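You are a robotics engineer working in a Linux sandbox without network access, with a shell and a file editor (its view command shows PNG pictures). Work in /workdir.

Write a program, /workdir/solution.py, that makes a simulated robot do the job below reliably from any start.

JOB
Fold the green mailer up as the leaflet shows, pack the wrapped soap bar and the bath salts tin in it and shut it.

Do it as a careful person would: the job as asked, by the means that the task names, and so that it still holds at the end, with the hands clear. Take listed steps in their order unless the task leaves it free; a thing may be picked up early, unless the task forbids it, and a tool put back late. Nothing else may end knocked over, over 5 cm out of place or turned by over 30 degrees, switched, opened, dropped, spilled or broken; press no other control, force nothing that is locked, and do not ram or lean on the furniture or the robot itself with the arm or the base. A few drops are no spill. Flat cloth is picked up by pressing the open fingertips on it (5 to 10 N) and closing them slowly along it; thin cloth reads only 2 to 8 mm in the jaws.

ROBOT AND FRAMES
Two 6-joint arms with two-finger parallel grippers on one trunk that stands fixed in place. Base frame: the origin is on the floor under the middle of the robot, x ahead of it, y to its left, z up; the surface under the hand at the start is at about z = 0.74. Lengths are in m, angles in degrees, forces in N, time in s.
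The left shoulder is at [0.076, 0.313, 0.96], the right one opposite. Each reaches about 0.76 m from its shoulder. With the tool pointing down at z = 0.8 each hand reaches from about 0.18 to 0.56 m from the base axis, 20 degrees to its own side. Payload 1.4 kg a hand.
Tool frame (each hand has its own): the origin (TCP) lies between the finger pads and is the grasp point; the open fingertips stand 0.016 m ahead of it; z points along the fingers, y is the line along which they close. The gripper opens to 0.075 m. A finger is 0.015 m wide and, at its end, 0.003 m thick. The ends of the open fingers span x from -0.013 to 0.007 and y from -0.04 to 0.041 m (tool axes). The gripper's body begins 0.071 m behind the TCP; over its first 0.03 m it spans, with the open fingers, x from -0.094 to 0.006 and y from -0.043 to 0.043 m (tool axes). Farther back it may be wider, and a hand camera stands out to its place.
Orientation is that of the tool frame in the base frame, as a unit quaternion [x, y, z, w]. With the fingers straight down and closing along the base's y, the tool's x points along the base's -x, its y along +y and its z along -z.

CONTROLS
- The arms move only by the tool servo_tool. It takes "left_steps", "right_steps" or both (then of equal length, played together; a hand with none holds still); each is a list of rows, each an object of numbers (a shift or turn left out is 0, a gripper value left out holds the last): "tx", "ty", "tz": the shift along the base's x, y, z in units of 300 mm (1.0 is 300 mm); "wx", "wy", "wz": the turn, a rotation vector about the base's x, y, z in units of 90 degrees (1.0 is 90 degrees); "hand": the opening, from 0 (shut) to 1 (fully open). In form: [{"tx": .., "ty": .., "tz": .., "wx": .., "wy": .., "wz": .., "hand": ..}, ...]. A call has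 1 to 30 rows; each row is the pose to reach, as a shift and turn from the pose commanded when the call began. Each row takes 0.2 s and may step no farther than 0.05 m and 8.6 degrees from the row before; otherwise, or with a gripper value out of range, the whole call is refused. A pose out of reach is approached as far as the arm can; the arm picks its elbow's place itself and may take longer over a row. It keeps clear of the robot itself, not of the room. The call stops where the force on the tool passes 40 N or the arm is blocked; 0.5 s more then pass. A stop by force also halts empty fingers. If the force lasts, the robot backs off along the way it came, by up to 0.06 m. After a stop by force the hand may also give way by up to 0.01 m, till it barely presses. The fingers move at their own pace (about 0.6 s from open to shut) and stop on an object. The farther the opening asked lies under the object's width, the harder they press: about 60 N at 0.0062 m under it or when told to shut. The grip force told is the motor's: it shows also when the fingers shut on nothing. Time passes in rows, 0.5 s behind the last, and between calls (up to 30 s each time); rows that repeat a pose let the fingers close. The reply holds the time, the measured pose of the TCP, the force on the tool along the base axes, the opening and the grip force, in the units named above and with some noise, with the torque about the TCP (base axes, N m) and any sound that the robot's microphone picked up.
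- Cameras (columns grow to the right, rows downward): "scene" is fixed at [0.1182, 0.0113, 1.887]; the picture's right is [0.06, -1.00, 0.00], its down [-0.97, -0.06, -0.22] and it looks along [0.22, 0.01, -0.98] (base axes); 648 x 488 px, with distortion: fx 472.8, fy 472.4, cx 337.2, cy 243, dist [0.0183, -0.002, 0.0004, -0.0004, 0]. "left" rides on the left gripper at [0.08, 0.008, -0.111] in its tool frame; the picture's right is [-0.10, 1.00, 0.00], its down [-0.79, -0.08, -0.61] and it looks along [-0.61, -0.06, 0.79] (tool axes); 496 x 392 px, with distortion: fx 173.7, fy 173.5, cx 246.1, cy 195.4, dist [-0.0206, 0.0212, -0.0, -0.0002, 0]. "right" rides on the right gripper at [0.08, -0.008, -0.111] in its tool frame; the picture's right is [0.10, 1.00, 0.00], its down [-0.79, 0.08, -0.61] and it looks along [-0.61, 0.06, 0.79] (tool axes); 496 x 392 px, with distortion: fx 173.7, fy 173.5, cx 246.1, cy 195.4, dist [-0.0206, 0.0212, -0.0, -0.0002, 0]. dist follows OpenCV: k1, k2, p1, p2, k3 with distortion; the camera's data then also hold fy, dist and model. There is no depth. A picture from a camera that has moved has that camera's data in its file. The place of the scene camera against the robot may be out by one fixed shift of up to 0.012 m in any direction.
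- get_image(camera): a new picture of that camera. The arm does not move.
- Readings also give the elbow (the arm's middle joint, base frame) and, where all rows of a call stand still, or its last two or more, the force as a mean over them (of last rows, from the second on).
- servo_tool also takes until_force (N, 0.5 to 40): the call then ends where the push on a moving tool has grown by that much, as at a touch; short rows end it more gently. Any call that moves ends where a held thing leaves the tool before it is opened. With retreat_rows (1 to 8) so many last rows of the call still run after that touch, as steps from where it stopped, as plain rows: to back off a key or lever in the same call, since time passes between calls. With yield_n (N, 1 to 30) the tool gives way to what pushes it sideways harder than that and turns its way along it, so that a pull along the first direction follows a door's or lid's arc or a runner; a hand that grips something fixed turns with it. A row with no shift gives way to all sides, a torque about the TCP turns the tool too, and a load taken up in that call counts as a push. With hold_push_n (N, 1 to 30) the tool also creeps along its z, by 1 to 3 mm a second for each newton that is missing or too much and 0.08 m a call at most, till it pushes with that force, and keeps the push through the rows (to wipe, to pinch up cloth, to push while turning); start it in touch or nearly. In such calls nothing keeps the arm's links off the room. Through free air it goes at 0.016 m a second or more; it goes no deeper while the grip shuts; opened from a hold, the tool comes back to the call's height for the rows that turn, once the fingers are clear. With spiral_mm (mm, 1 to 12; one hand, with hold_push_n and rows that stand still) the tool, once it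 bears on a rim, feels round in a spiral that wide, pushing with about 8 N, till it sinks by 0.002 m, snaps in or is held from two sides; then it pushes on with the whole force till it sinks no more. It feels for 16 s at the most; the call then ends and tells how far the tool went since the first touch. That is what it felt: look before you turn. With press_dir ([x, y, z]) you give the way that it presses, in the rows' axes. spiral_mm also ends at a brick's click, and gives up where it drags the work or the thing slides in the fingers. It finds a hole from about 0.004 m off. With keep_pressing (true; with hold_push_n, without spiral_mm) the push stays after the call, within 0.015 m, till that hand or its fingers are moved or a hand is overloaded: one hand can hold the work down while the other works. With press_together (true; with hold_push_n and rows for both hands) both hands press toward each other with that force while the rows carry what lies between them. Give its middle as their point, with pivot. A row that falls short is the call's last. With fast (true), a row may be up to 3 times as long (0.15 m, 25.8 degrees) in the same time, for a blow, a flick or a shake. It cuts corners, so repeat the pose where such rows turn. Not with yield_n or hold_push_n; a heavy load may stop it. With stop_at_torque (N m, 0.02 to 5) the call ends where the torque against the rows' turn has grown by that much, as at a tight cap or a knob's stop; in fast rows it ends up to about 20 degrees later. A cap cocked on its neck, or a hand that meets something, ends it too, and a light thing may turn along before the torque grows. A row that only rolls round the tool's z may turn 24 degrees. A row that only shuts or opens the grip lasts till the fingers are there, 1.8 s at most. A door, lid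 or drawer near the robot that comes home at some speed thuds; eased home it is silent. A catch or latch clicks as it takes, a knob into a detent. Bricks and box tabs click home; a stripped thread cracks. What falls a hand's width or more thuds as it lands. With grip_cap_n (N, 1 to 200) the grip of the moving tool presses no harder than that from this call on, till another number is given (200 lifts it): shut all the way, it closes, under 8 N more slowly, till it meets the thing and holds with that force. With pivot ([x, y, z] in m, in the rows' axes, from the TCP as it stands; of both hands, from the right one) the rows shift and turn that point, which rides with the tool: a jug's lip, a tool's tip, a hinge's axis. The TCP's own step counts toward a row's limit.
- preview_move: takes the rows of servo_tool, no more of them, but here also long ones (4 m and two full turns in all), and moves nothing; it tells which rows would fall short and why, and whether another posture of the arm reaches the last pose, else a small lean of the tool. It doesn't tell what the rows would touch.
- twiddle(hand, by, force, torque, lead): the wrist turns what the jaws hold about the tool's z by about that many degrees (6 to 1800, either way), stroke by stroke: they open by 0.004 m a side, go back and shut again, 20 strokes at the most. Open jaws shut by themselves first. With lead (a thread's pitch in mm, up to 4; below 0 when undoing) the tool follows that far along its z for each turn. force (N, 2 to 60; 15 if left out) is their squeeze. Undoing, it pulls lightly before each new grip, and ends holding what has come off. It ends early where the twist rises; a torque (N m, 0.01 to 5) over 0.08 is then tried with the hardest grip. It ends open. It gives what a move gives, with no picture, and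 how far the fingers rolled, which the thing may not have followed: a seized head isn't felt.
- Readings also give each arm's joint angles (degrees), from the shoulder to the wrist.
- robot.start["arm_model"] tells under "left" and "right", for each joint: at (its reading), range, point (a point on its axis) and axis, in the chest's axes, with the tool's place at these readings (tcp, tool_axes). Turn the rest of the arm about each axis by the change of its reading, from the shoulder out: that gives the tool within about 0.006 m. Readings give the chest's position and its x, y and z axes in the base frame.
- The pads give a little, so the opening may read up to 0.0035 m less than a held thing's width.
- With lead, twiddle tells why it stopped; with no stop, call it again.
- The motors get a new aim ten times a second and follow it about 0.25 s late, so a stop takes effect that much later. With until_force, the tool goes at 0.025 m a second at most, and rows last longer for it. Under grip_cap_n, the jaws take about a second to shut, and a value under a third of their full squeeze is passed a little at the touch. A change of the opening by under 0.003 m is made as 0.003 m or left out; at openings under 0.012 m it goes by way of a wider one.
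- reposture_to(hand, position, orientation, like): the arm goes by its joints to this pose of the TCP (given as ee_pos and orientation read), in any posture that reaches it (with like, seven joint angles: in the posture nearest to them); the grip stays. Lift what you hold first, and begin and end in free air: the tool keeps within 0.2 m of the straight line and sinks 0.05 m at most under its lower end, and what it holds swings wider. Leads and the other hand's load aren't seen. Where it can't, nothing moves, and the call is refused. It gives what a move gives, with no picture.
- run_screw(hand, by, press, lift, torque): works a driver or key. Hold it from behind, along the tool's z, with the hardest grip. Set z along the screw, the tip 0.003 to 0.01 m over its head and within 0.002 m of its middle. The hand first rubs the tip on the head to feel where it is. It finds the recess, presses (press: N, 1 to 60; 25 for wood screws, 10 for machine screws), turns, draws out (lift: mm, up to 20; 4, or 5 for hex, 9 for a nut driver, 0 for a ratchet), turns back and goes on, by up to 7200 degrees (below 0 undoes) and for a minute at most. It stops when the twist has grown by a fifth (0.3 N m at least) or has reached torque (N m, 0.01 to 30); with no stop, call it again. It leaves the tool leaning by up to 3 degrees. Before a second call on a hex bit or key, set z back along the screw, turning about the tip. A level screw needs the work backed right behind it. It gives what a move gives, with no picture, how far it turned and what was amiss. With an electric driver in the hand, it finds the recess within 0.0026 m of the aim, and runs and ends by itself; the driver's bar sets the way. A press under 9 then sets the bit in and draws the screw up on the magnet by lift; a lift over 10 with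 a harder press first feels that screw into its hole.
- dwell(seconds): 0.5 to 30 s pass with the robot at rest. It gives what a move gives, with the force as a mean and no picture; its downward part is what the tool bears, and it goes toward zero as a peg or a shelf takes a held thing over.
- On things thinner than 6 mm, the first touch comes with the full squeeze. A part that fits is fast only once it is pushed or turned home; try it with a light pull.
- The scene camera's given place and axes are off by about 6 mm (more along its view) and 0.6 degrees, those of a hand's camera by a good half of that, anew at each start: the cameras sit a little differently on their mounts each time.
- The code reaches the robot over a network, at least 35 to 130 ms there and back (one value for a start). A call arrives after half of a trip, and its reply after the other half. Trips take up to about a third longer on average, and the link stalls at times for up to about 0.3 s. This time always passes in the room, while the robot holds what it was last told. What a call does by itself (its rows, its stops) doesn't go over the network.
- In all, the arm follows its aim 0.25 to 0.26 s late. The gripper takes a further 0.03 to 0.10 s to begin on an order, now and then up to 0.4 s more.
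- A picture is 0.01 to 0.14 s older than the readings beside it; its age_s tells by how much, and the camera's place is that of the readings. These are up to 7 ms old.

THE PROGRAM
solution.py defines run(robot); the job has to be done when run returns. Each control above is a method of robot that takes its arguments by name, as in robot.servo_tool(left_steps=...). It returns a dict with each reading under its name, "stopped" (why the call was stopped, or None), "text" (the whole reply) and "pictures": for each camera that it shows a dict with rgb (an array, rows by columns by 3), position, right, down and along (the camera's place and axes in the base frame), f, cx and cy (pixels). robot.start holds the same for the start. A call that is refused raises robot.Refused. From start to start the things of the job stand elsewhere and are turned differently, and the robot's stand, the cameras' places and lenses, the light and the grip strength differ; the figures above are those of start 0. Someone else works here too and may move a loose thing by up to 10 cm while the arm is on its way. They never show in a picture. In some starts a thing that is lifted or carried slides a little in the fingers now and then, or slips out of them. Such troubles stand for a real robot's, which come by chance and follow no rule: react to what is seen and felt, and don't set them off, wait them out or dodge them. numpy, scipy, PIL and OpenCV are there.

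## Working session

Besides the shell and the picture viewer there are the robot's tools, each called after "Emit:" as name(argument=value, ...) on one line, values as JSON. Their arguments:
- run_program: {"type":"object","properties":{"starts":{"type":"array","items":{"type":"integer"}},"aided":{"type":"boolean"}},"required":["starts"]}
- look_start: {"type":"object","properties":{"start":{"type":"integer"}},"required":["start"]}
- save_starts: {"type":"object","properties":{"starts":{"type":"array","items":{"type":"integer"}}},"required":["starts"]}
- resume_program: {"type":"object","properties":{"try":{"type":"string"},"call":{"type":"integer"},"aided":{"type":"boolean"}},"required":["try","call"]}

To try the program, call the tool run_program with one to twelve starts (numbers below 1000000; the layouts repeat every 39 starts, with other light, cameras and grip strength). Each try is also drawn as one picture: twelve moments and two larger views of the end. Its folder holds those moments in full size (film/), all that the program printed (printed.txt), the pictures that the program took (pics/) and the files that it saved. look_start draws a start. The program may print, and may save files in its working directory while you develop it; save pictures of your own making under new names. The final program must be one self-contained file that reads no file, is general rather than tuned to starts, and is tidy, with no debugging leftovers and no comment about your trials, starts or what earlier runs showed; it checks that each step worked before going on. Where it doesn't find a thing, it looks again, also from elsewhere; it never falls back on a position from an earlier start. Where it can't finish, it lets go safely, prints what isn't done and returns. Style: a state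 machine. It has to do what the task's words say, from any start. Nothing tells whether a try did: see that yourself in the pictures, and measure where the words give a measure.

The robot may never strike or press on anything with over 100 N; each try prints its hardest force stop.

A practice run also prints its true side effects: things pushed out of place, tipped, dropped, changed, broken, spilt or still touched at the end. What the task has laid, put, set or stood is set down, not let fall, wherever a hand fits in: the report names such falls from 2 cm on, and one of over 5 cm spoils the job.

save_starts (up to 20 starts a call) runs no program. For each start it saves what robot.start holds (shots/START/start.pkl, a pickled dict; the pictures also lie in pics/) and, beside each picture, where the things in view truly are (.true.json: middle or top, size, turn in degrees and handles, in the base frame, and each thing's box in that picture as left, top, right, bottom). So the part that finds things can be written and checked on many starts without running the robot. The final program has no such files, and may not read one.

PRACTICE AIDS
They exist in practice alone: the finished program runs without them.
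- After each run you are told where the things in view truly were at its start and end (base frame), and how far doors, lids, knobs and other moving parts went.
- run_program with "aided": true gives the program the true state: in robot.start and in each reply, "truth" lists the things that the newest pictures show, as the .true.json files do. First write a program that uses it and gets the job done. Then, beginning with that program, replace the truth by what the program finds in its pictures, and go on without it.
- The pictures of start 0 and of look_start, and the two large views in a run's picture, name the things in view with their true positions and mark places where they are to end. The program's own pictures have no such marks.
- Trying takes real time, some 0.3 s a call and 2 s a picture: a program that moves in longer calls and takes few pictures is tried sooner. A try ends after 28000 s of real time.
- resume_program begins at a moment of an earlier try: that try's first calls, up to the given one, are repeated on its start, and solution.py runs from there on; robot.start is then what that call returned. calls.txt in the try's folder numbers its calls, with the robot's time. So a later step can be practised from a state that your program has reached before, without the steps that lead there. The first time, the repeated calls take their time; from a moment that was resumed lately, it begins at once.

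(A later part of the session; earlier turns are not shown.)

Emit:
run_program(starts=[99,93,96,94,72], aided=true)

```text
start 99: the program ran to its end; ended at 1299 s after 708 calls; force stops 1, the hardest at 40 N; side effects: none; picture: runs/155_start99/film.png
truly, at the start (base frame, m): green mailer middle [0.468, 0.078, 0.741], turned -105.0 degrees; wrapped soap bar middle [0.634, 0.203, 0.749], turned -14.0 degrees; green mailer inside top [0.472, 0.077, 0.742], turned -105.0 degrees; bath salts tin middle [0.556, -0.197, 0.749], turned 159.0 degrees; green mailer left front ear middle [0.415, 0.21, 0.741], turned to -0.0 degrees (shut 90.0, open 0.0); green mailer left inner wall middle [0.517, 0.26, 0.741], turned to -0.0 degrees (shut 90.0, open 0.0); green mailer left wall top middle [0.509, 0.228, 0.741], turned to -0.0 degrees (shut 90.0, open 0.0); green mailer right inner wall middle [0.42, -0.104, 0.741], turned to -0.0 degrees (shut 90.0, open 0.0); green mailer left outer wall middle [0.5, 0.196, 0.741], turned to 0.0 degrees (shut 90.0, open 0.0)
truly, at the end (base frame, m): green mailer left wall top middle [0.426, 0.093, 0.803], turned to 89.0 degrees (shut 90.0, open 0.0); green mailer left outer wall middle [0.427, 0.095, 0.772], turned to 89.6 degrees (shut 90.0, open 0.0); green mailer right wall top middle [0.41, -0.084, 0.803], turned to 88.1 degrees (shut 90.0, open 0.0); green mailer left inner wall middle [0.426, 0.09, 0.773], turned to 90.4 degrees (shut 90.0, open 0.0); green mailer right outer wall middle [0.41, -0.086, 0.772], turned to 89.6 degrees (shut 90.0, open 0.0); green mailer right inner wall middle [0.411, -0.081, 0.773], turned to 91.5 degrees (shut 90.0, open 0.0); green mailer right lid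 wing middle [0.411, -0.075, 0.778], turned to 94.6 degrees (shut 90.0, open 0.0); green mailer front wall middle [0.362, 0.01, 0.772], turned to 89.4 degrees (shut 90.0, open 0.0); green mailer lid middle [0.419, 0.005, 0.801], turned to 91.5 degrees (shut 90.0, open 0.0)
truly, parts that move: green mailer left front ear turns from 90 (shut) to 0 (open) degrees: -0 at the start, -53.8 to 164.7 on the way, 89.5 at the end; green mailer left inner wall turns from 90 (shut) to 0 (open) degrees: -0 at the start, -0.1 to 107.8 on the way, 90.4 at the end; green mailer left wall top turns from 90 (shut) to 0 (open) degrees: -0 at the start, -0.4 to 99.9 on the way, 89 at the end; green mailer right inner wall turns from 90 (shut) to 0 (open) degrees: -0 at the start, -0 to 106.9 on the way, 91.5 at the end; green mailer left outer wall turns from 90 (shut) to 0 (open) degrees: 0 at the start, -0.1 to 90.4 on the way, 89.6 at the end; green mailer front wall turns from 90 (shut) to 0 (open) degrees: 0 at the start, 0 to 157.7 on the way, 89.4 at the end; green mailer right wall top turns from 90 (shut) to 0 (open) degrees: -0 at the start, -0.5 to 101.2 on the way, 88.1 at the end; green mailer left back ear turns from 90 (shut) to 0 (open) degrees: -0 at the start, -35.9 to 156.7 on the way, 89.5 at the end
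Done: the mailer is folded, packed and shut.

start 93: the program ran to its end; ended at 1136 s after 574 calls; force stops 2, the hardest at 40 N; side effects: none; picture: runs/155_start93/film.png
truly, at the start (base frame, m): green mailer middle [0.369, -0.01, 0.741], turned -110.0 degrees; wrapped soap bar middle [0.403, 0.287, 0.749], turned -102.0 degrees; green mailer inside top [0.373, -0.011, 0.742], turned -110.0 degrees; bath salts tin middle [0.455, -0.285, 0.749], turned 154.0 degrees; green mailer right inner wall middle [0.303, -0.186, 0.741], turned to 0.0 degrees (shut 90.0, open 0.0); green mailer right wall top middle [0.315, -0.155, 0.741], turned to 0.0 degrees (shut 90.0, open 0.0); green mailer right outer wall middle [0.326, -0.124, 0.741], turned to -0.0 degrees (shut 90.0, open 0.0); green mailer right back ear middle [0.409, -0.146, 0.741], turned to 0.0 degrees (shut 90.0, open 0.0); green mailer left inner wall middle [0.434, 0.166, 0.741], turned to 0.0 degrees (shut 90.0, open 0.0); green mailer left front ear middle [0.328, 0.126, 0.741], turned to -0.0 degrees (shut 90.0, open 0.0); green mailer right lid wing middle [0.495, -0.17, 0.741], turned to 0.0 degrees (shut 90.0, open 0.0); green mailer right front ear middle [0.249, -0.086, 0.741], turned to -0.0 degrees (shut 90.0, open 0.0); green mailer left wall top middle [0.423, 0.136, 0.741], turned to 0.0 degrees (shut 90.0, open 0.0)
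truly, at the end (base frame, m): green mailer left wall top middle [0.413, 0.105, 0.803], turned to 89.3 degrees (shut 90.0, open 0.0); green mailer left outer wall middle [0.413, 0.107, 0.772], turned to 89.6 degrees (shut 90.0, open 0.0); green mailer right wall top middle [0.409, -0.073, 0.803], turned to 93.4 degrees (shut 90.0, open 0.0); green mailer left inner wall middle [0.413, 0.102, 0.773], turned to 90.4 degrees (shut 90.0, open 0.0); green mailer right outer wall middle [0.409, -0.075, 0.772], turned to 89.6 degrees (shut 90.0, open 0.0); green mailer right inner wall middle [0.409, -0.07, 0.772], turned to 86.0 degrees (shut 90.0, open 0.0); green mailer front wall middle [0.355, 0.017, 0.772], turned to 89.4 degrees (shut 90.0, open 0.0); green mailer lid middle [0.412, 0.016, 0.801], turned to 91.5 degrees (shut 90.0, open 0.0); leaflet middle [0.7, -0.384, 0.873], turned -82.0 degrees
truly, parts that move: green mailer right inner wall turns from 90 (shut) to 0 (open) degrees: 0 at the start, 0 to 108 on the way, 86 at the end; green mailer right wall top turns from 90 (shut) to 0 (open) degrees: 0 at the start, -0.4 to 101.3 on the way, 93.4 at the end; green mailer right outer wall turns from 90 (shut) to 0 (open) degrees: -0 at the start, -0.1 to 90.4 on the way, 89.6 at the end; green mailer right back ear turns from 90 (shut) to 0 (open) degrees: 0 at the start, -80.8 to 150.1 on the way, 89.5 at the end; green mailer left inner wall turns from 90 (shut) to 0 (open) degrees: 0 at the start, 0 to 107.6 on the way, 90.4 at the end; green mailer left front ear turns from 90 (shut) to 0 (open) degrees: -0 at the start, -36.8 to 160.1 on the way, 89.5 at the end; green mailer right lid wing turns from 90 (shut) to 0 (open) degrees: 0 at the start, 0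 to 164.2 on the way, 96.9 at the end; green mailer right front ear turns from 90 (shut) to 0 (open) degrees: -0 at the start, -36.8 to 168.2 on the way, 89.5 at the end
Done: the mailer is folded, packed and shut.

start 96: the program ran to its end; ended at 1115 s after 650 calls; force stops 1, the hardest at 40 N; side effects: none; picture: runs/155_start96/film.png
truly, at the start (base frame, m): green mailer middle [0.409, 0.067, 0.741], turned -116.0 degrees; wrapped soap bar middle [0.622, 0.148, 0.75], turned -145.0 degrees; green mailer inside top [0.412, 0.065, 0.742], turned -116.0 degrees; bath salts tin middle [0.495, -0.351, 0.749], turned -133.0 degrees; green mailer right inner wall middle [0.328, -0.103, 0.741], turned to 0.0 degrees (shut 90.0, open 0.0); green mailer front wall middle [0.331, 0.104, 0.741], turned to 0.0 degrees (shut 90.0, open 0.0); green mailer right wall top middle [0.342, -0.073, 0.741], turned to -0.0 degrees (shut 90.0, open 0.0); green mailer right outer wall middle [0.356, -0.043, 0.741], turned to -0.0 degrees (shut 90.0, open 0.0); green mailer left front ear middle [0.381, 0.206, 0.741], turned to -0.0 degrees (shut 90.0, open 0.0); green mailer right front ear middle [0.283, 0.001, 0.741], turned to -0.0 degrees (shut 90.0, open 0.0); green mailer right back ear middle [0.437, -0.072, 0.741], turned to 0.0 degrees (shut 90.0, open 0.0); green mailer left outer wall middle [0.461, 0.177, 0.741], turned to 0.0 degrees (shut 90.0, open 0.0); green mailer left wall top middle [0.476, 0.207, 0.741], turned to 0.0 degrees (shut 90.0, open 0.0); green mailer back wall middle [0.487, 0.029, 0.741], turned to -0.0 degrees (shut 90.0, open 0.0); green mailer right lid wing middle [0.52, -0.104, 0.741], turned to 0.0 degrees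 (shut 90.0, open 0.0); green mailer left inner wall middle [0.49, 0.236, 0.741], turned to 0.0 degrees (shut 90.0, open 0.0)
truly, at the end (base frame, m): green mailer middle [0.379, 0.009, 0.741], turned -84.0 degrees; wrapped soap bar middle [0.495, 0.481, 0.749], turned -173.0 degrees; green mailer inside top [0.383, 0.009, 0.742], turned -84.0 degrees; bath salts tin middle [0.39, -0.455, 0.749], turned -105.0 degrees; green mailer left inner wall middle [0.359, 0.196, 0.743], turned to 0.9 degrees (shut 90.0, open 0.0); green mailer left lid wing middle [0.447, 0.11, 0.859], turned to 61.7 degrees (shut 90.0, open 0.0); green mailer right wall top middle [0.388, -0.079, 0.803], turned to 95.7 degrees (shut 90.0, open 0.0); green mailer left outer wall middle [0.366, 0.13, 0.741], turned to 0.3 degrees (shut 90.0, open 0.0); green mailer left front ear middle [0.339, 0.095, 0.77], turned to 87.6 degrees (shut 90.0, open 0.0); green mailer right outer wall middle [0.388, -0.082, 0.772], turned to 89.6 degrees (shut 90.0, open 0.0); green mailer right inner wall middle [0.388, -0.077, 0.772], turned to 84.6 degrees (shut 90.0, open 0.0); green mailer right lid wing middle [0.483, -0.087, 0.846], turned to -0.4 degrees (shut 90.0, open 0.0); green mailer left back ear middle [0.402, 0.102, 0.771], turned to 86.2 degrees (shut 90.0, open 0.0); green mailer right back ear middle [0.42, -0.076, 0.771], turned to 89.5 degrees (shut 90.0, open 0.0); green mailer front wall middle [0.324, 0.003, 0.772], turned to 91.2 degrees (shut 90.0, open 0.0); green mailer lid middle [0.471, 0.018, 0.846], turned to -36.9 degrees (shut 90.0, open 0.0)
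truly, parts that move: green mailer right inner wall turns from 90 (shut) to 0 (open) degrees: 0 at the start, 0 to 108.6 on the way, 84.6 at the end; green mailer front wall turns from 90 (shut) to 0 (open) degrees: 0 at the start, 0 to 148.6 on the way, 91.2 at the end; green mailer right wall top turns from 90 (shut) to 0 (open) degrees: -0 at the start, -0.5 to 101.7 on the way, 95.7 at the end; green mailer right outer wall turns from 90 (shut) to 0 (open) degrees: -0 at the start, -0.1 to 90.4 on the way, 89.6 at the end; green mailer left front ear turns from 90 (shut) to 0 (open) degrees: -0 at the start, -26.4 to 158.6 on the way, 87.6 at the end; green mailer right front ear turns from 90 (shut) to 0 (open) degrees: -0 at the start, -26.4 to 164.1 on the way, 89.5 at the end; green mailer right back ear turns from 90 (shut) to 0 (open) degrees: 0 at the start, -79.6 to 149.2 on the way, 89.5 at the end; green mailer left outer wall turns from 90 (shut) to 0 (open) degrees: 0 at the start, 0 to 1.9 on the way, 0.3 at the end
Not done: roll the right wall in, lift the left flap, roll the left wall in, fold the tuck flap, bend the left wing, fold the left wing, bend the right wing, fold the right wing, pack the soap, pack the tin, crease the lid, shut the lid (it did not work in several tries).

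start 94: the program ran to its end; ended at 1177 s after 621 calls; force stops 1, the hardest at 40 N; side effects: none; picture: runs/155_start94/film.png
truly, at the start (base frame, m): green mailer middle [0.368, 0.128, 0.741], turned -95.0 degrees; wrapped soap bar middle [0.587, 0.254, 0.751], turned 46.0 degrees; green mailer inside top [0.372, 0.127, 0.742], turned -95.0 degrees; bath salts tin middle [0.537, -0.257, 0.749], turned 69.0 degrees; green mailer right inner wall middle [0.351, -0.06, 0.741], turned to -0.0 degrees (shut 90.0, open 0.0); green mailer right wall top middle [0.354, -0.027, 0.741], turned to -0.0 degrees (shut 90.0, open 0.0); green mailer right outer wall middle [0.357, 0.006, 0.741], turned to -0.0 degrees (shut 90.0, open 0.0); green mailer right front ear middle [0.273, 0.023, 0.741], turned to -0.0 degrees (shut 90.0, open 0.0); green mailer right back ear middle [0.443, 0.007, 0.741], turned to -0.0 degrees (shut 90.0, open 0.0); green mailer front wall middle [0.282, 0.135, 0.741], turned to 0.0 degrees (shut 90.0, open 0.0); green mailer right lid wing middle [0.532, 0.007, 0.741], turned to 0.0 degrees (shut 90.0, open 0.0); green mailer back wall middle [0.455, 0.12, 0.741], turned to -0.0 degrees (shut 90.0, open 0.0); green mailer left inner wall middle [0.385, 0.315, 0.741], turned to 0.0 degrees (shut 90.0, open 0.0); green mailer lid middle [0.54, 0.112, 0.741], turned to -0.0 degrees (shut 90.0, open 0.0); green mailer left wall top middle [0.382, 0.282, 0.741], turned to 0.0 degrees (shut 90.0, open 0.0); green mailer left front ear middle [0.293, 0.248, 0.741], turned to -0.0 degrees (shut 90.0, open 0.0)
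truly, at the end (base frame, m): green mailer left wall top middle [0.361, 0.116, 0.803], turned to 95.9 degrees (shut 90.0, open 0.0); green mailer left outer wall middle [0.36, 0.118, 0.772], turned to 89.6 degrees (shut 90.0, open 0.0); green mailer left inner wall middle [0.361, 0.113, 0.772], turned to 83.8 degrees (shut 90.0, open 0.0); green mailer right wall top middle [0.402, -0.057, 0.803], turned to 88.3 degrees (shut 90.0, open 0.0); green mailer right outer wall middle [0.402, -0.059, 0.772], turned to 89.6 degrees (shut 90.0, open 0.0); green mailer right inner wall middle [0.401, -0.054, 0.773], turned to 91.0 degrees (shut 90.0, open 0.0); green mailer lid middle [0.382, 0.03, 0.801], turned to 91.5 degrees (shut 90.0, open 0.0); green mailer front wall middle [0.326, 0.017, 0.772], turned to 89.3 degrees (shut 90.0, open 0.0); green mailer back wall middle [0.435, 0.042, 0.772], turned to 90.7 degrees (shut 90.0, open 0.0)
truly, parts that move: green mailer right inner wall turns from 90 (shut) to 0 (open) degrees: -0 at the start, -0 to 107.9 on the way, 91 at the end; green mailer right wall top turns from 90 (shut) to 0 (open) degrees: -0 at the start, -0.7 to 101.2 on the way, 88.3 at the end; green mailer right outer wall turns from 90 (shut) to 0 (open) degrees: -0 at the start, -0.1 to 90.4 on the way, 89.6 at the end; green mailer right front ear turns from 90 (shut) to 0 (open) degrees: -0 at the start, -28.8 to 164.9 on the way, 89.5 at the end; green mailer right back ear turns from 90 (shut) to 0 (open) degrees: -0 at the start, -80.4 to 150.7 on the way, 89.5 at the end; green mailer front wall turns from 90 (shut) to 0 (open) degrees: 0 at the start, 0 to 150.6 on the way, 89.3 at the end; green mailer right lid wing turns from 90 (shut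) to 0 (open) degrees: 0 at the start, 0 to 159.9 on the way, 94.3 at the end; green mailer back wall turns from 90 (shut) to 0 (open) degrees: -0 at the start, -0 to 164.3 on the way, 90.7 at the end
Done: the mailer is folded, packed and shut.

start 72: the program ran to its end; ended at 1177 s after 609 calls; force stops 0; side effects: none; picture: runs/155_start72/film.png
truly, at the start (base frame, m): green mailer middle [0.356, -0.064, 0.741], turned -97.0 degrees; wrapped soap bar middle [0.706, -0.015, 0.749], turned -44.0 degrees; green mailer inside top [0.36, -0.065, 0.742], turned -97.0 degrees; bath salts tin middle [0.427, -0.374, 0.749], turned -123.0 degrees; green mailer right inner wall middle [0.334, -0.251, 0.741], turned to 0.0 degrees (shut 90.0, open 0.0); green mailer right wall top middle [0.338, -0.219, 0.741], turned to 0.0 degrees (shut 90.0, open 0.0); green mailer right outer wall middle [0.342, -0.186, 0.741], turned to -0.0 degrees (shut 90.0, open 0.0); green mailer right back ear middle [0.428, -0.187, 0.741], turned to 0.0 degrees (shut 90.0, open 0.0); green mailer right front ear middle [0.258, -0.167, 0.741], turned to -0.0 degrees (shut 90.0, open 0.0); green mailer right lid wing middle [0.517, -0.19, 0.741], turned to 0.0 degrees (shut 90.0, open 0.0); green mailer back wall middle [0.443, -0.075, 0.741], turned to -0.0 degrees (shut 90.0, open 0.0); green mailer front wall middle [0.27, -0.054, 0.741], turned to 0.0 degrees (shut 90.0, open 0.0); green mailer lid middle [0.528, -0.085, 0.741], turned to -0.0 degrees (shut 90.0, open 0.0); green mailer tuck flap middle [0.61, -0.094, 0.741], turned to -0.0 degrees (shut 90.0, open 0.0); green mailer left inner wall middle [0.379, 0.122, 0.741], turned to 0.0 degrees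 (shut 90.0, open 0.0); green mailer left back ear middle [0.455, 0.038, 0.741], turned to 0.0 degrees (shut 90.0, open 0.0)
truly, at the end (base frame, m): green mailer left wall top middle [0.404, 0.118, 0.803], turned to 88.4 degrees (shut 90.0, open 0.0); green mailer left outer wall middle [0.404, 0.12, 0.772], turned to 89.6 degrees (shut 90.0, open 0.0); green mailer left inner wall middle [0.404, 0.115, 0.773], turned to 91.3 degrees (shut 90.0, open 0.0); green mailer right wall top middle [0.408, -0.059, 0.803], turned to 88.3 degrees (shut 90.0, open 0.0); green mailer right outer wall middle [0.408, -0.062, 0.772], turned to 89.6 degrees (shut 90.0, open 0.0); green mailer right inner wall middle [0.408, -0.057, 0.773], turned to 91.3 degrees (shut 90.0, open 0.0); green mailer right lid wing middle [0.408, -0.051, 0.778], turned to 95.1 degrees (shut 90.0, open 0.0); green mailer front wall middle [0.35, 0.028, 0.772], turned to 89.4 degrees (shut 90.0, open 0.0); green mailer lid middle [0.406, 0.029, 0.801], turned to 91.5 degrees (shut 90.0, open 0.0); green mailer back wall middle [0.462, 0.031, 0.772], turned to 90.7 degrees (shut 90.0, open 0.0)
truly, parts that move: green mailer right inner wall turns from 90 (shut) to 0 (open) degrees: 0 at the start, 0 to 107.6 on the way, 91.3 at the end; green mailer right wall top turns from 90 (shut) to 0 (open) degrees: 0 at the start, -1 to 101.2 on the way, 88.3 at the end; green mailer right outer wall turns from 90 (shut) to 0 (open) degrees: -0 at the start, -0 to 90.4 on the way, 89.6 at the end; green mailer right back ear turns from 90 (shut) to 0 (open) degrees: 0 at the start, -81.7 to 152.8 on the way, 89.5 at the end; green mailer right front ear turns from 90 (shut) to 0 (open) degrees: -0 at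 the start, -33.7 to 161.5 on the way, 89.5 at the end; green mailer right lid wing turns from 90 (shut) to 0 (open) degrees: 0 at the start, 0 to 161.1 on the way, 95.1 at the end; green mailer back wall turns from 90 (shut) to 0 (open) degrees: -0 at the start, -0.1 to 164.8 on the way, 90.7 at the end; green mailer front wall turns from 90 (shut) to 0 (open) degrees: 0 at the start, 0 to 151.5 on the way, 89.4 at the end
Done: the mailer is folded, packed and shut.
```

```bash
cd /workdir && cp old/final_154.py solution.py; ./odd 155 | cut -c1-300
```

```text
== runs/155_start72 Done: the mailer is folded, packed and shut.
lift the front wall 2;lift the front wall 3;lift the front wall 4;pack the tin 2;
   TEXT 526 stopped in row 7 (right hand): the held thing left the tool; the commanded pose is now the measure
TROUBLE the tin is not in the fingers
== runs/155_start93 Done: the mailer is folded, packed and shut.
lift the front wall 2;fold the left ears in 2;
   TEXT 327 stopped in row 9 (left hand) 40 N 
   TEXT 398 stopped in row 6 (right hand) 40 N 
== runs/155_start94 Done: the mailer is folded, packed and shut.
lift the front wall 2;lift the front wall 3;lift the lid's wing 2;pack the tin 2;
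   TEXT 119 stopped in row 9 (left hand) 40 N 
   TEXT 541 stopped in row 10 (right hand): the held thing left the tool; the commanded pose is now the measur
TROUBLE the tin is not in the fingers
== runs/155_start96 Not done: roll the right wall in, lift the left flap, roll the left wall in, fold the tuck flap, bend the left wing, fold the left wing, bend the righ
lift the front wall 2;lift the front wall 3;fold the left ears in 2;fold the left ears in 3;roll the right wall in 2;roll the right wall in 3;roll the right wall in 4;roll the right wall in 5;
   TEXT 410 stopped in row 4 (left hand) 40 N 
GIVE UP it did not work in several tries
== runs/155_start99 Done: the mailer is folded, packed and shut.
lift the front wall 2;lift the front wall 3;lift the lid's wing 2;lift the lid's wing 3;lift the lid's wing 4;lift the lid's wing 5;roll the right wall in 2;pack the tin 2;
TROUBLE the left hand cannot reach [0.632 0.23  0.796]
[409]   . harder 16 M [0.393, -0.003, 0.741] yaw -88.0 tilt 0 front=91 back=86 outerR=90 topR=101 innerR=39 ea
   [409] harder 16 right box [100.2 -12.   53.9] err [-4.4 -7.1 -1.9] [-1.2  1.3 -0.1] F [0.7, 1.9, 10.3] w 0.
[412]   . harder 19 M [0.393, -0.003, 0.741] yaw -88.0 tilt 0 front=91 back=86 outerR=89 topR=92 innerR=76 ear
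   [412] harder 19 right box [101.2 -15.3  43.6] err [ -7.7  -8.3 -12.1] [-2.1  1.7 -0.3] F [1.9, 4.8, 6.7] w 
   TEXT 426 stopped in row 1 (left hand) 40 N 
[504]   . harder 16 M [0.389, -0.005, 0.741] yaw -91.0 tilt 0 front=91 back=87 lid=-29 outerR=90 topR=88 inner
   [504] harder 16 left box [-98.4 -18.9  41.1] err [-11.7   5.  -14.6] [1.3 3.4 0.5] F [1.4, -4.4, 7.7] w 0.0
   TEXT 629 stopped in row 12 (right hand): the held thing left the tool; the commanded pose is now the measur
TROUBLE the tin is not in the fingers
```

```bash
cd /workdir; ls runs/155_start96 | head -30; wc -l runs/155_start96/log.txt; grep -n -i "roll\|click\|seat\|Trouble\|again" runs/155_start96/log.txt | cut -c1-260 | head -120
```

```text
calls.txt
film
film.png
log.txt
pics
printed.txt
see_0060.pkl
see_0068.pkl
see_0076.pkl
see_0085.pkl
see_0091.pkl
see_0098.pkl
see_0105.pkl
see_0109.pkl
see_0113.pkl
see_0125.pkl
see_0129.pkl
see_0141.pkl
see_0145.pkl
see_0157.pkl
see_0161.pkl
see_0173.pkl
see_0177.pkl
see_0188.pkl
see_0197.pkl
see_0205.pkl
see_0209.pkl
see_0213.pkl
see_0227.pkl
see_0232.pkl
305 runs/155_start96/log.txt
161:STEP roll the right wall in 1
173:[382]   . rolled M [0.38, 0.016, 0.741] yaw -83.0 tilt 0 front=91 back=86 outerR=89 topR=100 innerR=59 earFR=90 earBR=89 wingR=-0 outerL=1 topL=1 earFL=88 earBL=86
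174:   [382] rolled right tip [ 0.3764 -0.0719  0.7543] box [77.9 -6.2 13.3] err [1.6 2.2 1.3] [ 0.5 -0.3 -0.3] F [-4.1, -3.3, 0.4] w 0.0278
188:   TEXT 407 heard: click, click
193:TROUBLE a move was stopped: stopped in row 4 (left hand): the force on the tool passed its limit at 40 N (the readings are from after the stop); the commanded pose is now the measured one
195:STEP roll the right wall in 2
198:[440]   . rolled M [0.383, 0.016, 0.741] yaw -83.0 tilt 0 front=90 back=87 outerR=90 topR=97 innerR=84 earFR=90 earBR=90 wingR=-0 topL=1 earFL=88 earBL=86
199:   [440] rolled right tip [ 0.3787 -0.074   0.7533] box [79.6 -9.  12.3] err [-1.   0.3  0.3] [-0.1 -0.  -0. ] F [0.0, -0.9, 2.1] w 0.027
223:STEP roll the right wall in 3
225:[491]   . rolled M [0.382, 0.012, 0.741] yaw -84.0 tilt 0 front=91 back=88 outerR=90 topR=94 innerR=86 earFR=90 earBR=90 wingR=-0 outerL=1 topL=1 earFL=88 earBL=86
226:   [491] rolled right tip [ 0.3757 -0.0761  0.7536] box [78.8 -9.  12.6] err [-1.1  1.1  0.6] [-0.  -0.   0.3] F [-0.4, -0.9, 0.6] w 0.0281
250:STEP roll the right wall in 4
252:[542]   . rolled M [0.381, 0.01, 0.741] yaw -85.0 tilt 0 front=91 back=88 outerR=90 topR=94 innerR=86 earFR=90 earBR=90 wingR=-0 outerL=1 topL=1 earFL=88 earBL=86
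253:   [542] rolled right tip [ 0.3734 -0.079   0.7525] box [79.5 -8.2 11.5] err [-0.2  0.5 -0.5] [ 0. -0.  0.] F [1.3, -0.7, 1.7] w 0.0281
277:STEP roll the right wall in 5
279:[593]   . rolled M [0.379, 0.009, 0.741] yaw -84.0 tilt 0 front=91 back=88 outerR=90 topR=96 innerR=84 earFR=90 earBR=90 outerL=0 topL=1 earFL=88 earBL=86
280:   [593] rolled right tip [ 0.3725 -0.0799  0.7531] box [79.9 -8.1 12.1] err [-0.1  0.1  0.1] [ 0.1 -0.   0.2] F [0.3, -0.1, 1.9] w 0.029
```

```bash
cd /workdir; cat src/i_walls.py
```

```text
    # ------------------------------------------------------------ the front and back walls

    def lift_front(self):
        self.tip_up(LEFT, 'front', 45, -117.6, 37)

    def lift_wing(self):
        self.tip_up(LEFT, 'wingL', 135.5, 182, 47, roll=17)

    def on_wing(self, s, back, lid, wing, grip=0.0, out=0.0, force=0.0, pull=0.0, **more):
        """The key at which a hand has the lid's wing between its fingers, out mm short of their full depth."""
        name, slant = 'wing' + LETTER[s], -14
        box = self.box.folded(back=back, lid=lid, **{name: wing})
        R = aim(box.way(-s * cos(slant), sin(slant), 0, name), box.way(0, -1, 0, name))
        return Key(box.at(s * 99, 180, 0, name) - R[:, 2] * out / 1000, R, grip, box.way(0, pull, force, 'back'), **more)

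    def take_lid(self, out):
        """Pins the base down and takes the lid by its left wing.  A lid that lies low is lifted as the fingers close."""
        self.pin(RIGHT, 'back')
        back, lid, rest = (self.box.angles[name] for name in ('back', 'lid', 'wingL'))
        steep, wing = max(lid, 22 - back), max(rest, np.interp(back + lid, (10, 60), (36, 10)))
        start = self.on_wing(LEFT, back, steep, wing, 0.032, 75).carried(Pose(self.box.way(0, -0.016)))
        beside = self.box.at(-135.5, 179, 0, 'wingL') + self.box.way(-0.022, 0, 0.005, 'lid')

        def nearing(share, grip, **more):
            place = self.on_wing(LEFT, back, lid + share * (steep - lid), rest + share * (wing - rest), out=out).pose.t
            return Key(place, start.pose.R, grip, **more)

        self.go(LEFT, [start, Key(beside, start.pose.R, speed=0.06), nearing(0.15, 0.03, speed=0.04)])
        self.peek(LEFT, 'astride')
        self.go(LEFT, [nearing(share, grip, speed=0.02, wait=wait)
                       for share, grip, wait in ((0.3, 0.016, 2), (0.6, 0.007, 0), (1, 0.0, 5))], squeeze=60)
        self.peek(LEFT, 'gripped')
        self.check_board(LEFT, 'wing')

    def raise_lid(self, out=20, end=76):
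        """Bends the back wall's crease a first time, so that the lid stands off the table and gives a full hold."""
        self.take_lid(out)
        first, rest = max(self.box.angles['back'], 0) + 8, SET * (end - YIELD)

        def key(back, force=0.0, grip=0.0, out=out, **more):
            return self.on_wing(LEFT, back, np.interp(back, (8, 24), (14, 0)), 30, grip, out, force, force and 2.5, **more)

        self.go(LEFT, [key(a, a / 35) for a in steps(first, end, 8)], speed=0.08)
        self.peek(LEFT, 'raised')
        self.go(LEFT, [key(a) for a in steps(end, rest, 10)], speed=0.08)
        self.go(LEFT, [key(rest, grip=0.032, wait=3), key(rest, grip=0.032, out=75), self.ready(LEFT)])

    def fold_back_wall(self):
        """Folds the back wall over by the lid's wing, the lid staying upright."""
        self.take_lid(0)

        def key(*angles, **more):
            return self.on_wing(LEFT, *angles, **more)

        self.go(LEFT, [key(a, lid, wing, force=force, pull=pull) for a in steps(self.box.angles['back'] + 8, 162, 8)
                       for lid, wing, force, pull in [between(BACK_WALL_PLAN, a)]], speed=0.08)
        self.rig.trim('left', self.box.folded(back=162).way(0, 0, 1, 'back')[None], most=0.02)
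        self.peek(LEFT, 'back over')
        self.rig.wait(12)
        self.go(LEFT, [key(a, np.interp(a, (88, 162), (-24, -70)), 10, force=np.interp(a, (88, 162), (0, 2)))
                       for a in steps(150, 88, 10)], speed=0.08)
        self.go(LEFT, [key(88, -24, 10, 0.04, wait=3), key(88, -24, 15, 0.04, 55),
                       self.key(LEFT, 220, 60, 150, (50, 0, 20)), self.ready(LEFT)])

    def fold_front_wall(self):
        """Pushes the raised front wall up by its edge, then over by its face."""
        self.pin(RIGHT, 'front')
        box, rest = self.box, self.box.angles['front']

        def key(angle, gap, push=0.0, down=0.0, lift=0.0, speed=0.04):
            edge = box.folded(front=angle).at(-40, -117.6, 0, 'front')
            return Key(edge + box.way(0, -gap / 1000) + (lift - 0.008) * UP,
                       self.axes(LEFT, between(FRONT_PLAN, angle)[:3]), 0.0,
                       push * box.way(0, 1, 0.5 * (angle > rest)) - down * UP, speed=speed)

        self.go(LEFT, [key(rest, 10, lift=0.07, speed=None), key(rest, 10, lift=0.02, speed=0.08), key(rest, 10),
                       key(rest, 10, 0, 1), key(rest, 2, 3, 1), key(rest, 2, 3)])
        self.go(LEFT, [key(a, 2, np.interp(a, (40, 60), (3, 2.5))) for a in steps(rest, 60, 5)])
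        self.peek(LEFT, '60')
        self.press_over(LEFT, 'front', FRONT_PLAN, 70, 150, 10)

    def touch_up(self, s):
        """Pushes the back wall upright where it leans outward."""
        rest = self.box.angles['back']
        behind = self.on_face(s, 'back', BACK_PLAN, rest - 4, rest, gap=7)
        start = self.backed(behind, 0.05)
        self.go(s, [start, behind, *[self.on_face(s, 'back', BACK_PLAN, a, rest - 12) for a in (rest, 97)]])
        self.rig.trim(HAND[s], self.box.way(0, 1)[None], most=0.006)
        self.peek(s, 'touch up')
        self.go(s, [behind, start, self.ready(s)])
        self.box = self.box.folded(back=86.0)
        self.check_place()

    # ------------------------------------------------------------ the side walls

    def fold_ear(self, s, wall):
        self.steady(-s)
        plan, gap = (FRONT_EAR_PLAN, 8) if wall == 'front' else (BACK_EAR_PLAN, 18)
        self.fold(s, ear_name(s, wall), plan, gap, 156, 5)

    def lift_flap(self, s):
        self.tip_up(s, 'inner' + LETTER[s], 217, -37, 38)

    def on_flap(self, s, outer, top, inner, reach, side, force, opening=0.0, off=3.5, **more):
        """The key at which a finger bears on a side flap, reach mm beyond its last crease, with these creases' angles.

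        It is the inner finger, or the outer one if the opening is given below zero.
        """
        letter = LETTER[s]
        box = self.box.folded(**{'outer' + letter: outer, 'top' + letter: top, 'inner' + letter: inner})
        R = self.axes(s, (side, 12, 0))
        out = R[:, 1] * np.sign(R[:, 1] @ box.way(s, 0))
        way = unit(box.way(0, 0, 1, 'top' + letter) + box.way(0, 0, 1, 'inner' + letter))
        return Key(box.at(s * (157.6 + reach), -8, -off, 'inner' + letter) + out * opening / 2000, R,
                   abs(opening) / 1000, force * way, **more)

    def roll_side(self, s):
        """Stands the outer wall up and rolls the inner wall in over the ears, till the tabs click."""
        self.steady(-s)
        if self.box.angles['back'] < 83:
            self.touch_up(s)
        wall = [name + LETTER[s] for name in ('outer', 'top', 'inner')]
        outer, top, inner = (self.box.angles[name] for name in wall)
        if top + inner < 70:
            astride = self.raise_flap(s, outer)
        elif outer < 80:
            astride = self.raise_half_rolled(s, outer)
        else:
            self.go(s, self.key(s, 82, -8, 90, (0, 8, 0), 0.036))
            astride = True
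        if astride:
            self.go(s, self.key(s, 80, -8, 12, (0, 8, 0), 0.028), speed=0.05)
            self.peek(s, 'rolled')
        clicked = astride and self.missed(s) < 0.012 and self.seat_tabs(s)
        free = self.opened(s, 0.028)
        self.go(s, [free, self.backed(free, 0.075), self.ready(s)], speed=0.1, squeeze=40)
        if clicked:
            ears = [ear_name(s, 'front'), ear_name(s, 'back')]
            self.lock(*wall, *ears, *(() if self.loose & {ear_name(-s, 'front')} else ('front', 'back')))

    def raise_flap(self, s, rest):
        """Gets behind a side flap, stands it up and bends its narrow top over.  Tells whether the hand kept hold."""
        rise = [self.on_flap(s, outer, 10, *row) for outer, row in FLAP_PLAN.items() if outer > rest - 8]
        held = self.rig.tip(HAND[-s])
        if rest < 12:
            self.go(s, [self.key(s, 245, -20, 60, (30, 10, 0)), self.key(s, 236, -8, 14, (54, 10, 0)),
                        *[self.key(s, x, -8, z, (54, 10, 0), speed=0.05) for x, z in ((230, 4), (200, 3), (170, 4))]])
        else:
            behind = self.on_flap(s, rest - 8, 0, 0, 5, 54, 0, off=6, speed=0.05)
            self.go(s, [self.backed(behind, 0.07), behind])
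        for reach in (5, 7.5, 10):                # a finger that stays high has caught on the wall: set it farther up the flap
            self.go(s, rise, speed=0.06)
            self.rig.trim(HAND[s], UP[None], most=0.006)
            self.peek(s, 'outer up')
            self.check_hold(-s, held)
            if self.bend_top(s, reach):
                break
            rise = self.on_flap(s, 91, 10, 26, reach + 2.5, 42, 1.5, 28, 1)
        else:
            return False
        if self.missed(s) > 0.028:
            return False
        self.go(s, [self.on_flap(s, 90, 90, 58, 22, 6, 4, 28, 1), self.on_flap(s, 90, 90, 68, 32, 2, 2.5, 28, 1)], speed=0.04)
        return True

    def bend_top(self, s, reach):
        """Bears on the flap reach mm beyond the wall's narrow top.  Tells whether the finger has got over it and inside."""
        self.go(s, [self.on_flap(s, 90, top, inner, reach, side, force, 28, 0.6, wait=2)
                    for top, inner, side, force in TOP_ARC], speed=0.04)
        self.peek(s, 'arc')
        for force in (16, 19):
            if self.height(s) > 0.049:
                self.go(s, self.on_flap(s, 90, 90, 30, reach + 2, 14, force, 28, 0.6, wait=2), speed=0.04)
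                self.peek(s, f'harder {force}')
        return self.height(s) <= 0.049

    def raise_half_rolled(self, s, rest):
        """Pushes a wall that has sprung back upright with the outer finger, the other one over the inner wall."""
        def key(angle, force, reach=-19, lean=32, off=1, **more):
            return self.on_flap(s, angle, 0, 0, reach, min(66, 90 - angle + lean), force, -36, off, **more)

        behind = key(max(rest - 10, 8), 0, off=5, speed=0.04)
        beside = behind.carried(Pose(self.box.way(s * 0.03, 0)))
        self.go(s, [self.backed(beside, 0.04), beside, behind])
        self.peek(s, 'behind')
        self.go(s, [key(a, 1.5) for a in steps(max(rest, 10), 91, 10)], speed=0.06)
        self.peek(s, 'outer up')
        self.go(s, [key(90, 1.5, -24, 12), key(90, 0, -36, 3, 2)], speed=0.04)
        return self.missed(s) < 0.025

    def seat_tabs(self, s):
        """Astride the rolled wall: pinches the tabs over their slots and drags them down.  Tells whether they clicked."""
        def key(z, grip=0.0, **more):
            return self.key(s, 88, -8, z, (0, 8, 0), grip, **more)

        clicks = self.rig.clicks
        self.go(s, key(10, wait=7), speed=0.03, squeeze=22)
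        self.peek(s, 'pinched')
        if not self.gripping(s, 0.004, 0.02):
            return False
        for front, height, squeeze, force in TAB_PULLS:
            self.hold_front(-s, front)
            self.go(s, [self.opened(s, 0.016), key(height, 0.016)], speed=0.05)
            self.go(s, key(height, wait=7), squeeze=squeeze)
            self.go(s, [key(height - 2, push=-force * UP, wait=2), key(height - 2)], speed=0.01)
            self.peek(s, 'dragged')
            if self.rig.clicks > clicks:
                break
        self.hold_front(-s, 91)
        return self.rig.clicks > clicks

    def lock(self, *creases):
        """Notes that these creases are held square from now on."""
        self.box = self.box.folded(**dict.fromkeys(creases, 90.0))
        self.loose -= set(creases)

    def locked(self, crease):
        return self.box.angles[crease] == 90 and crease not in self.loose
```

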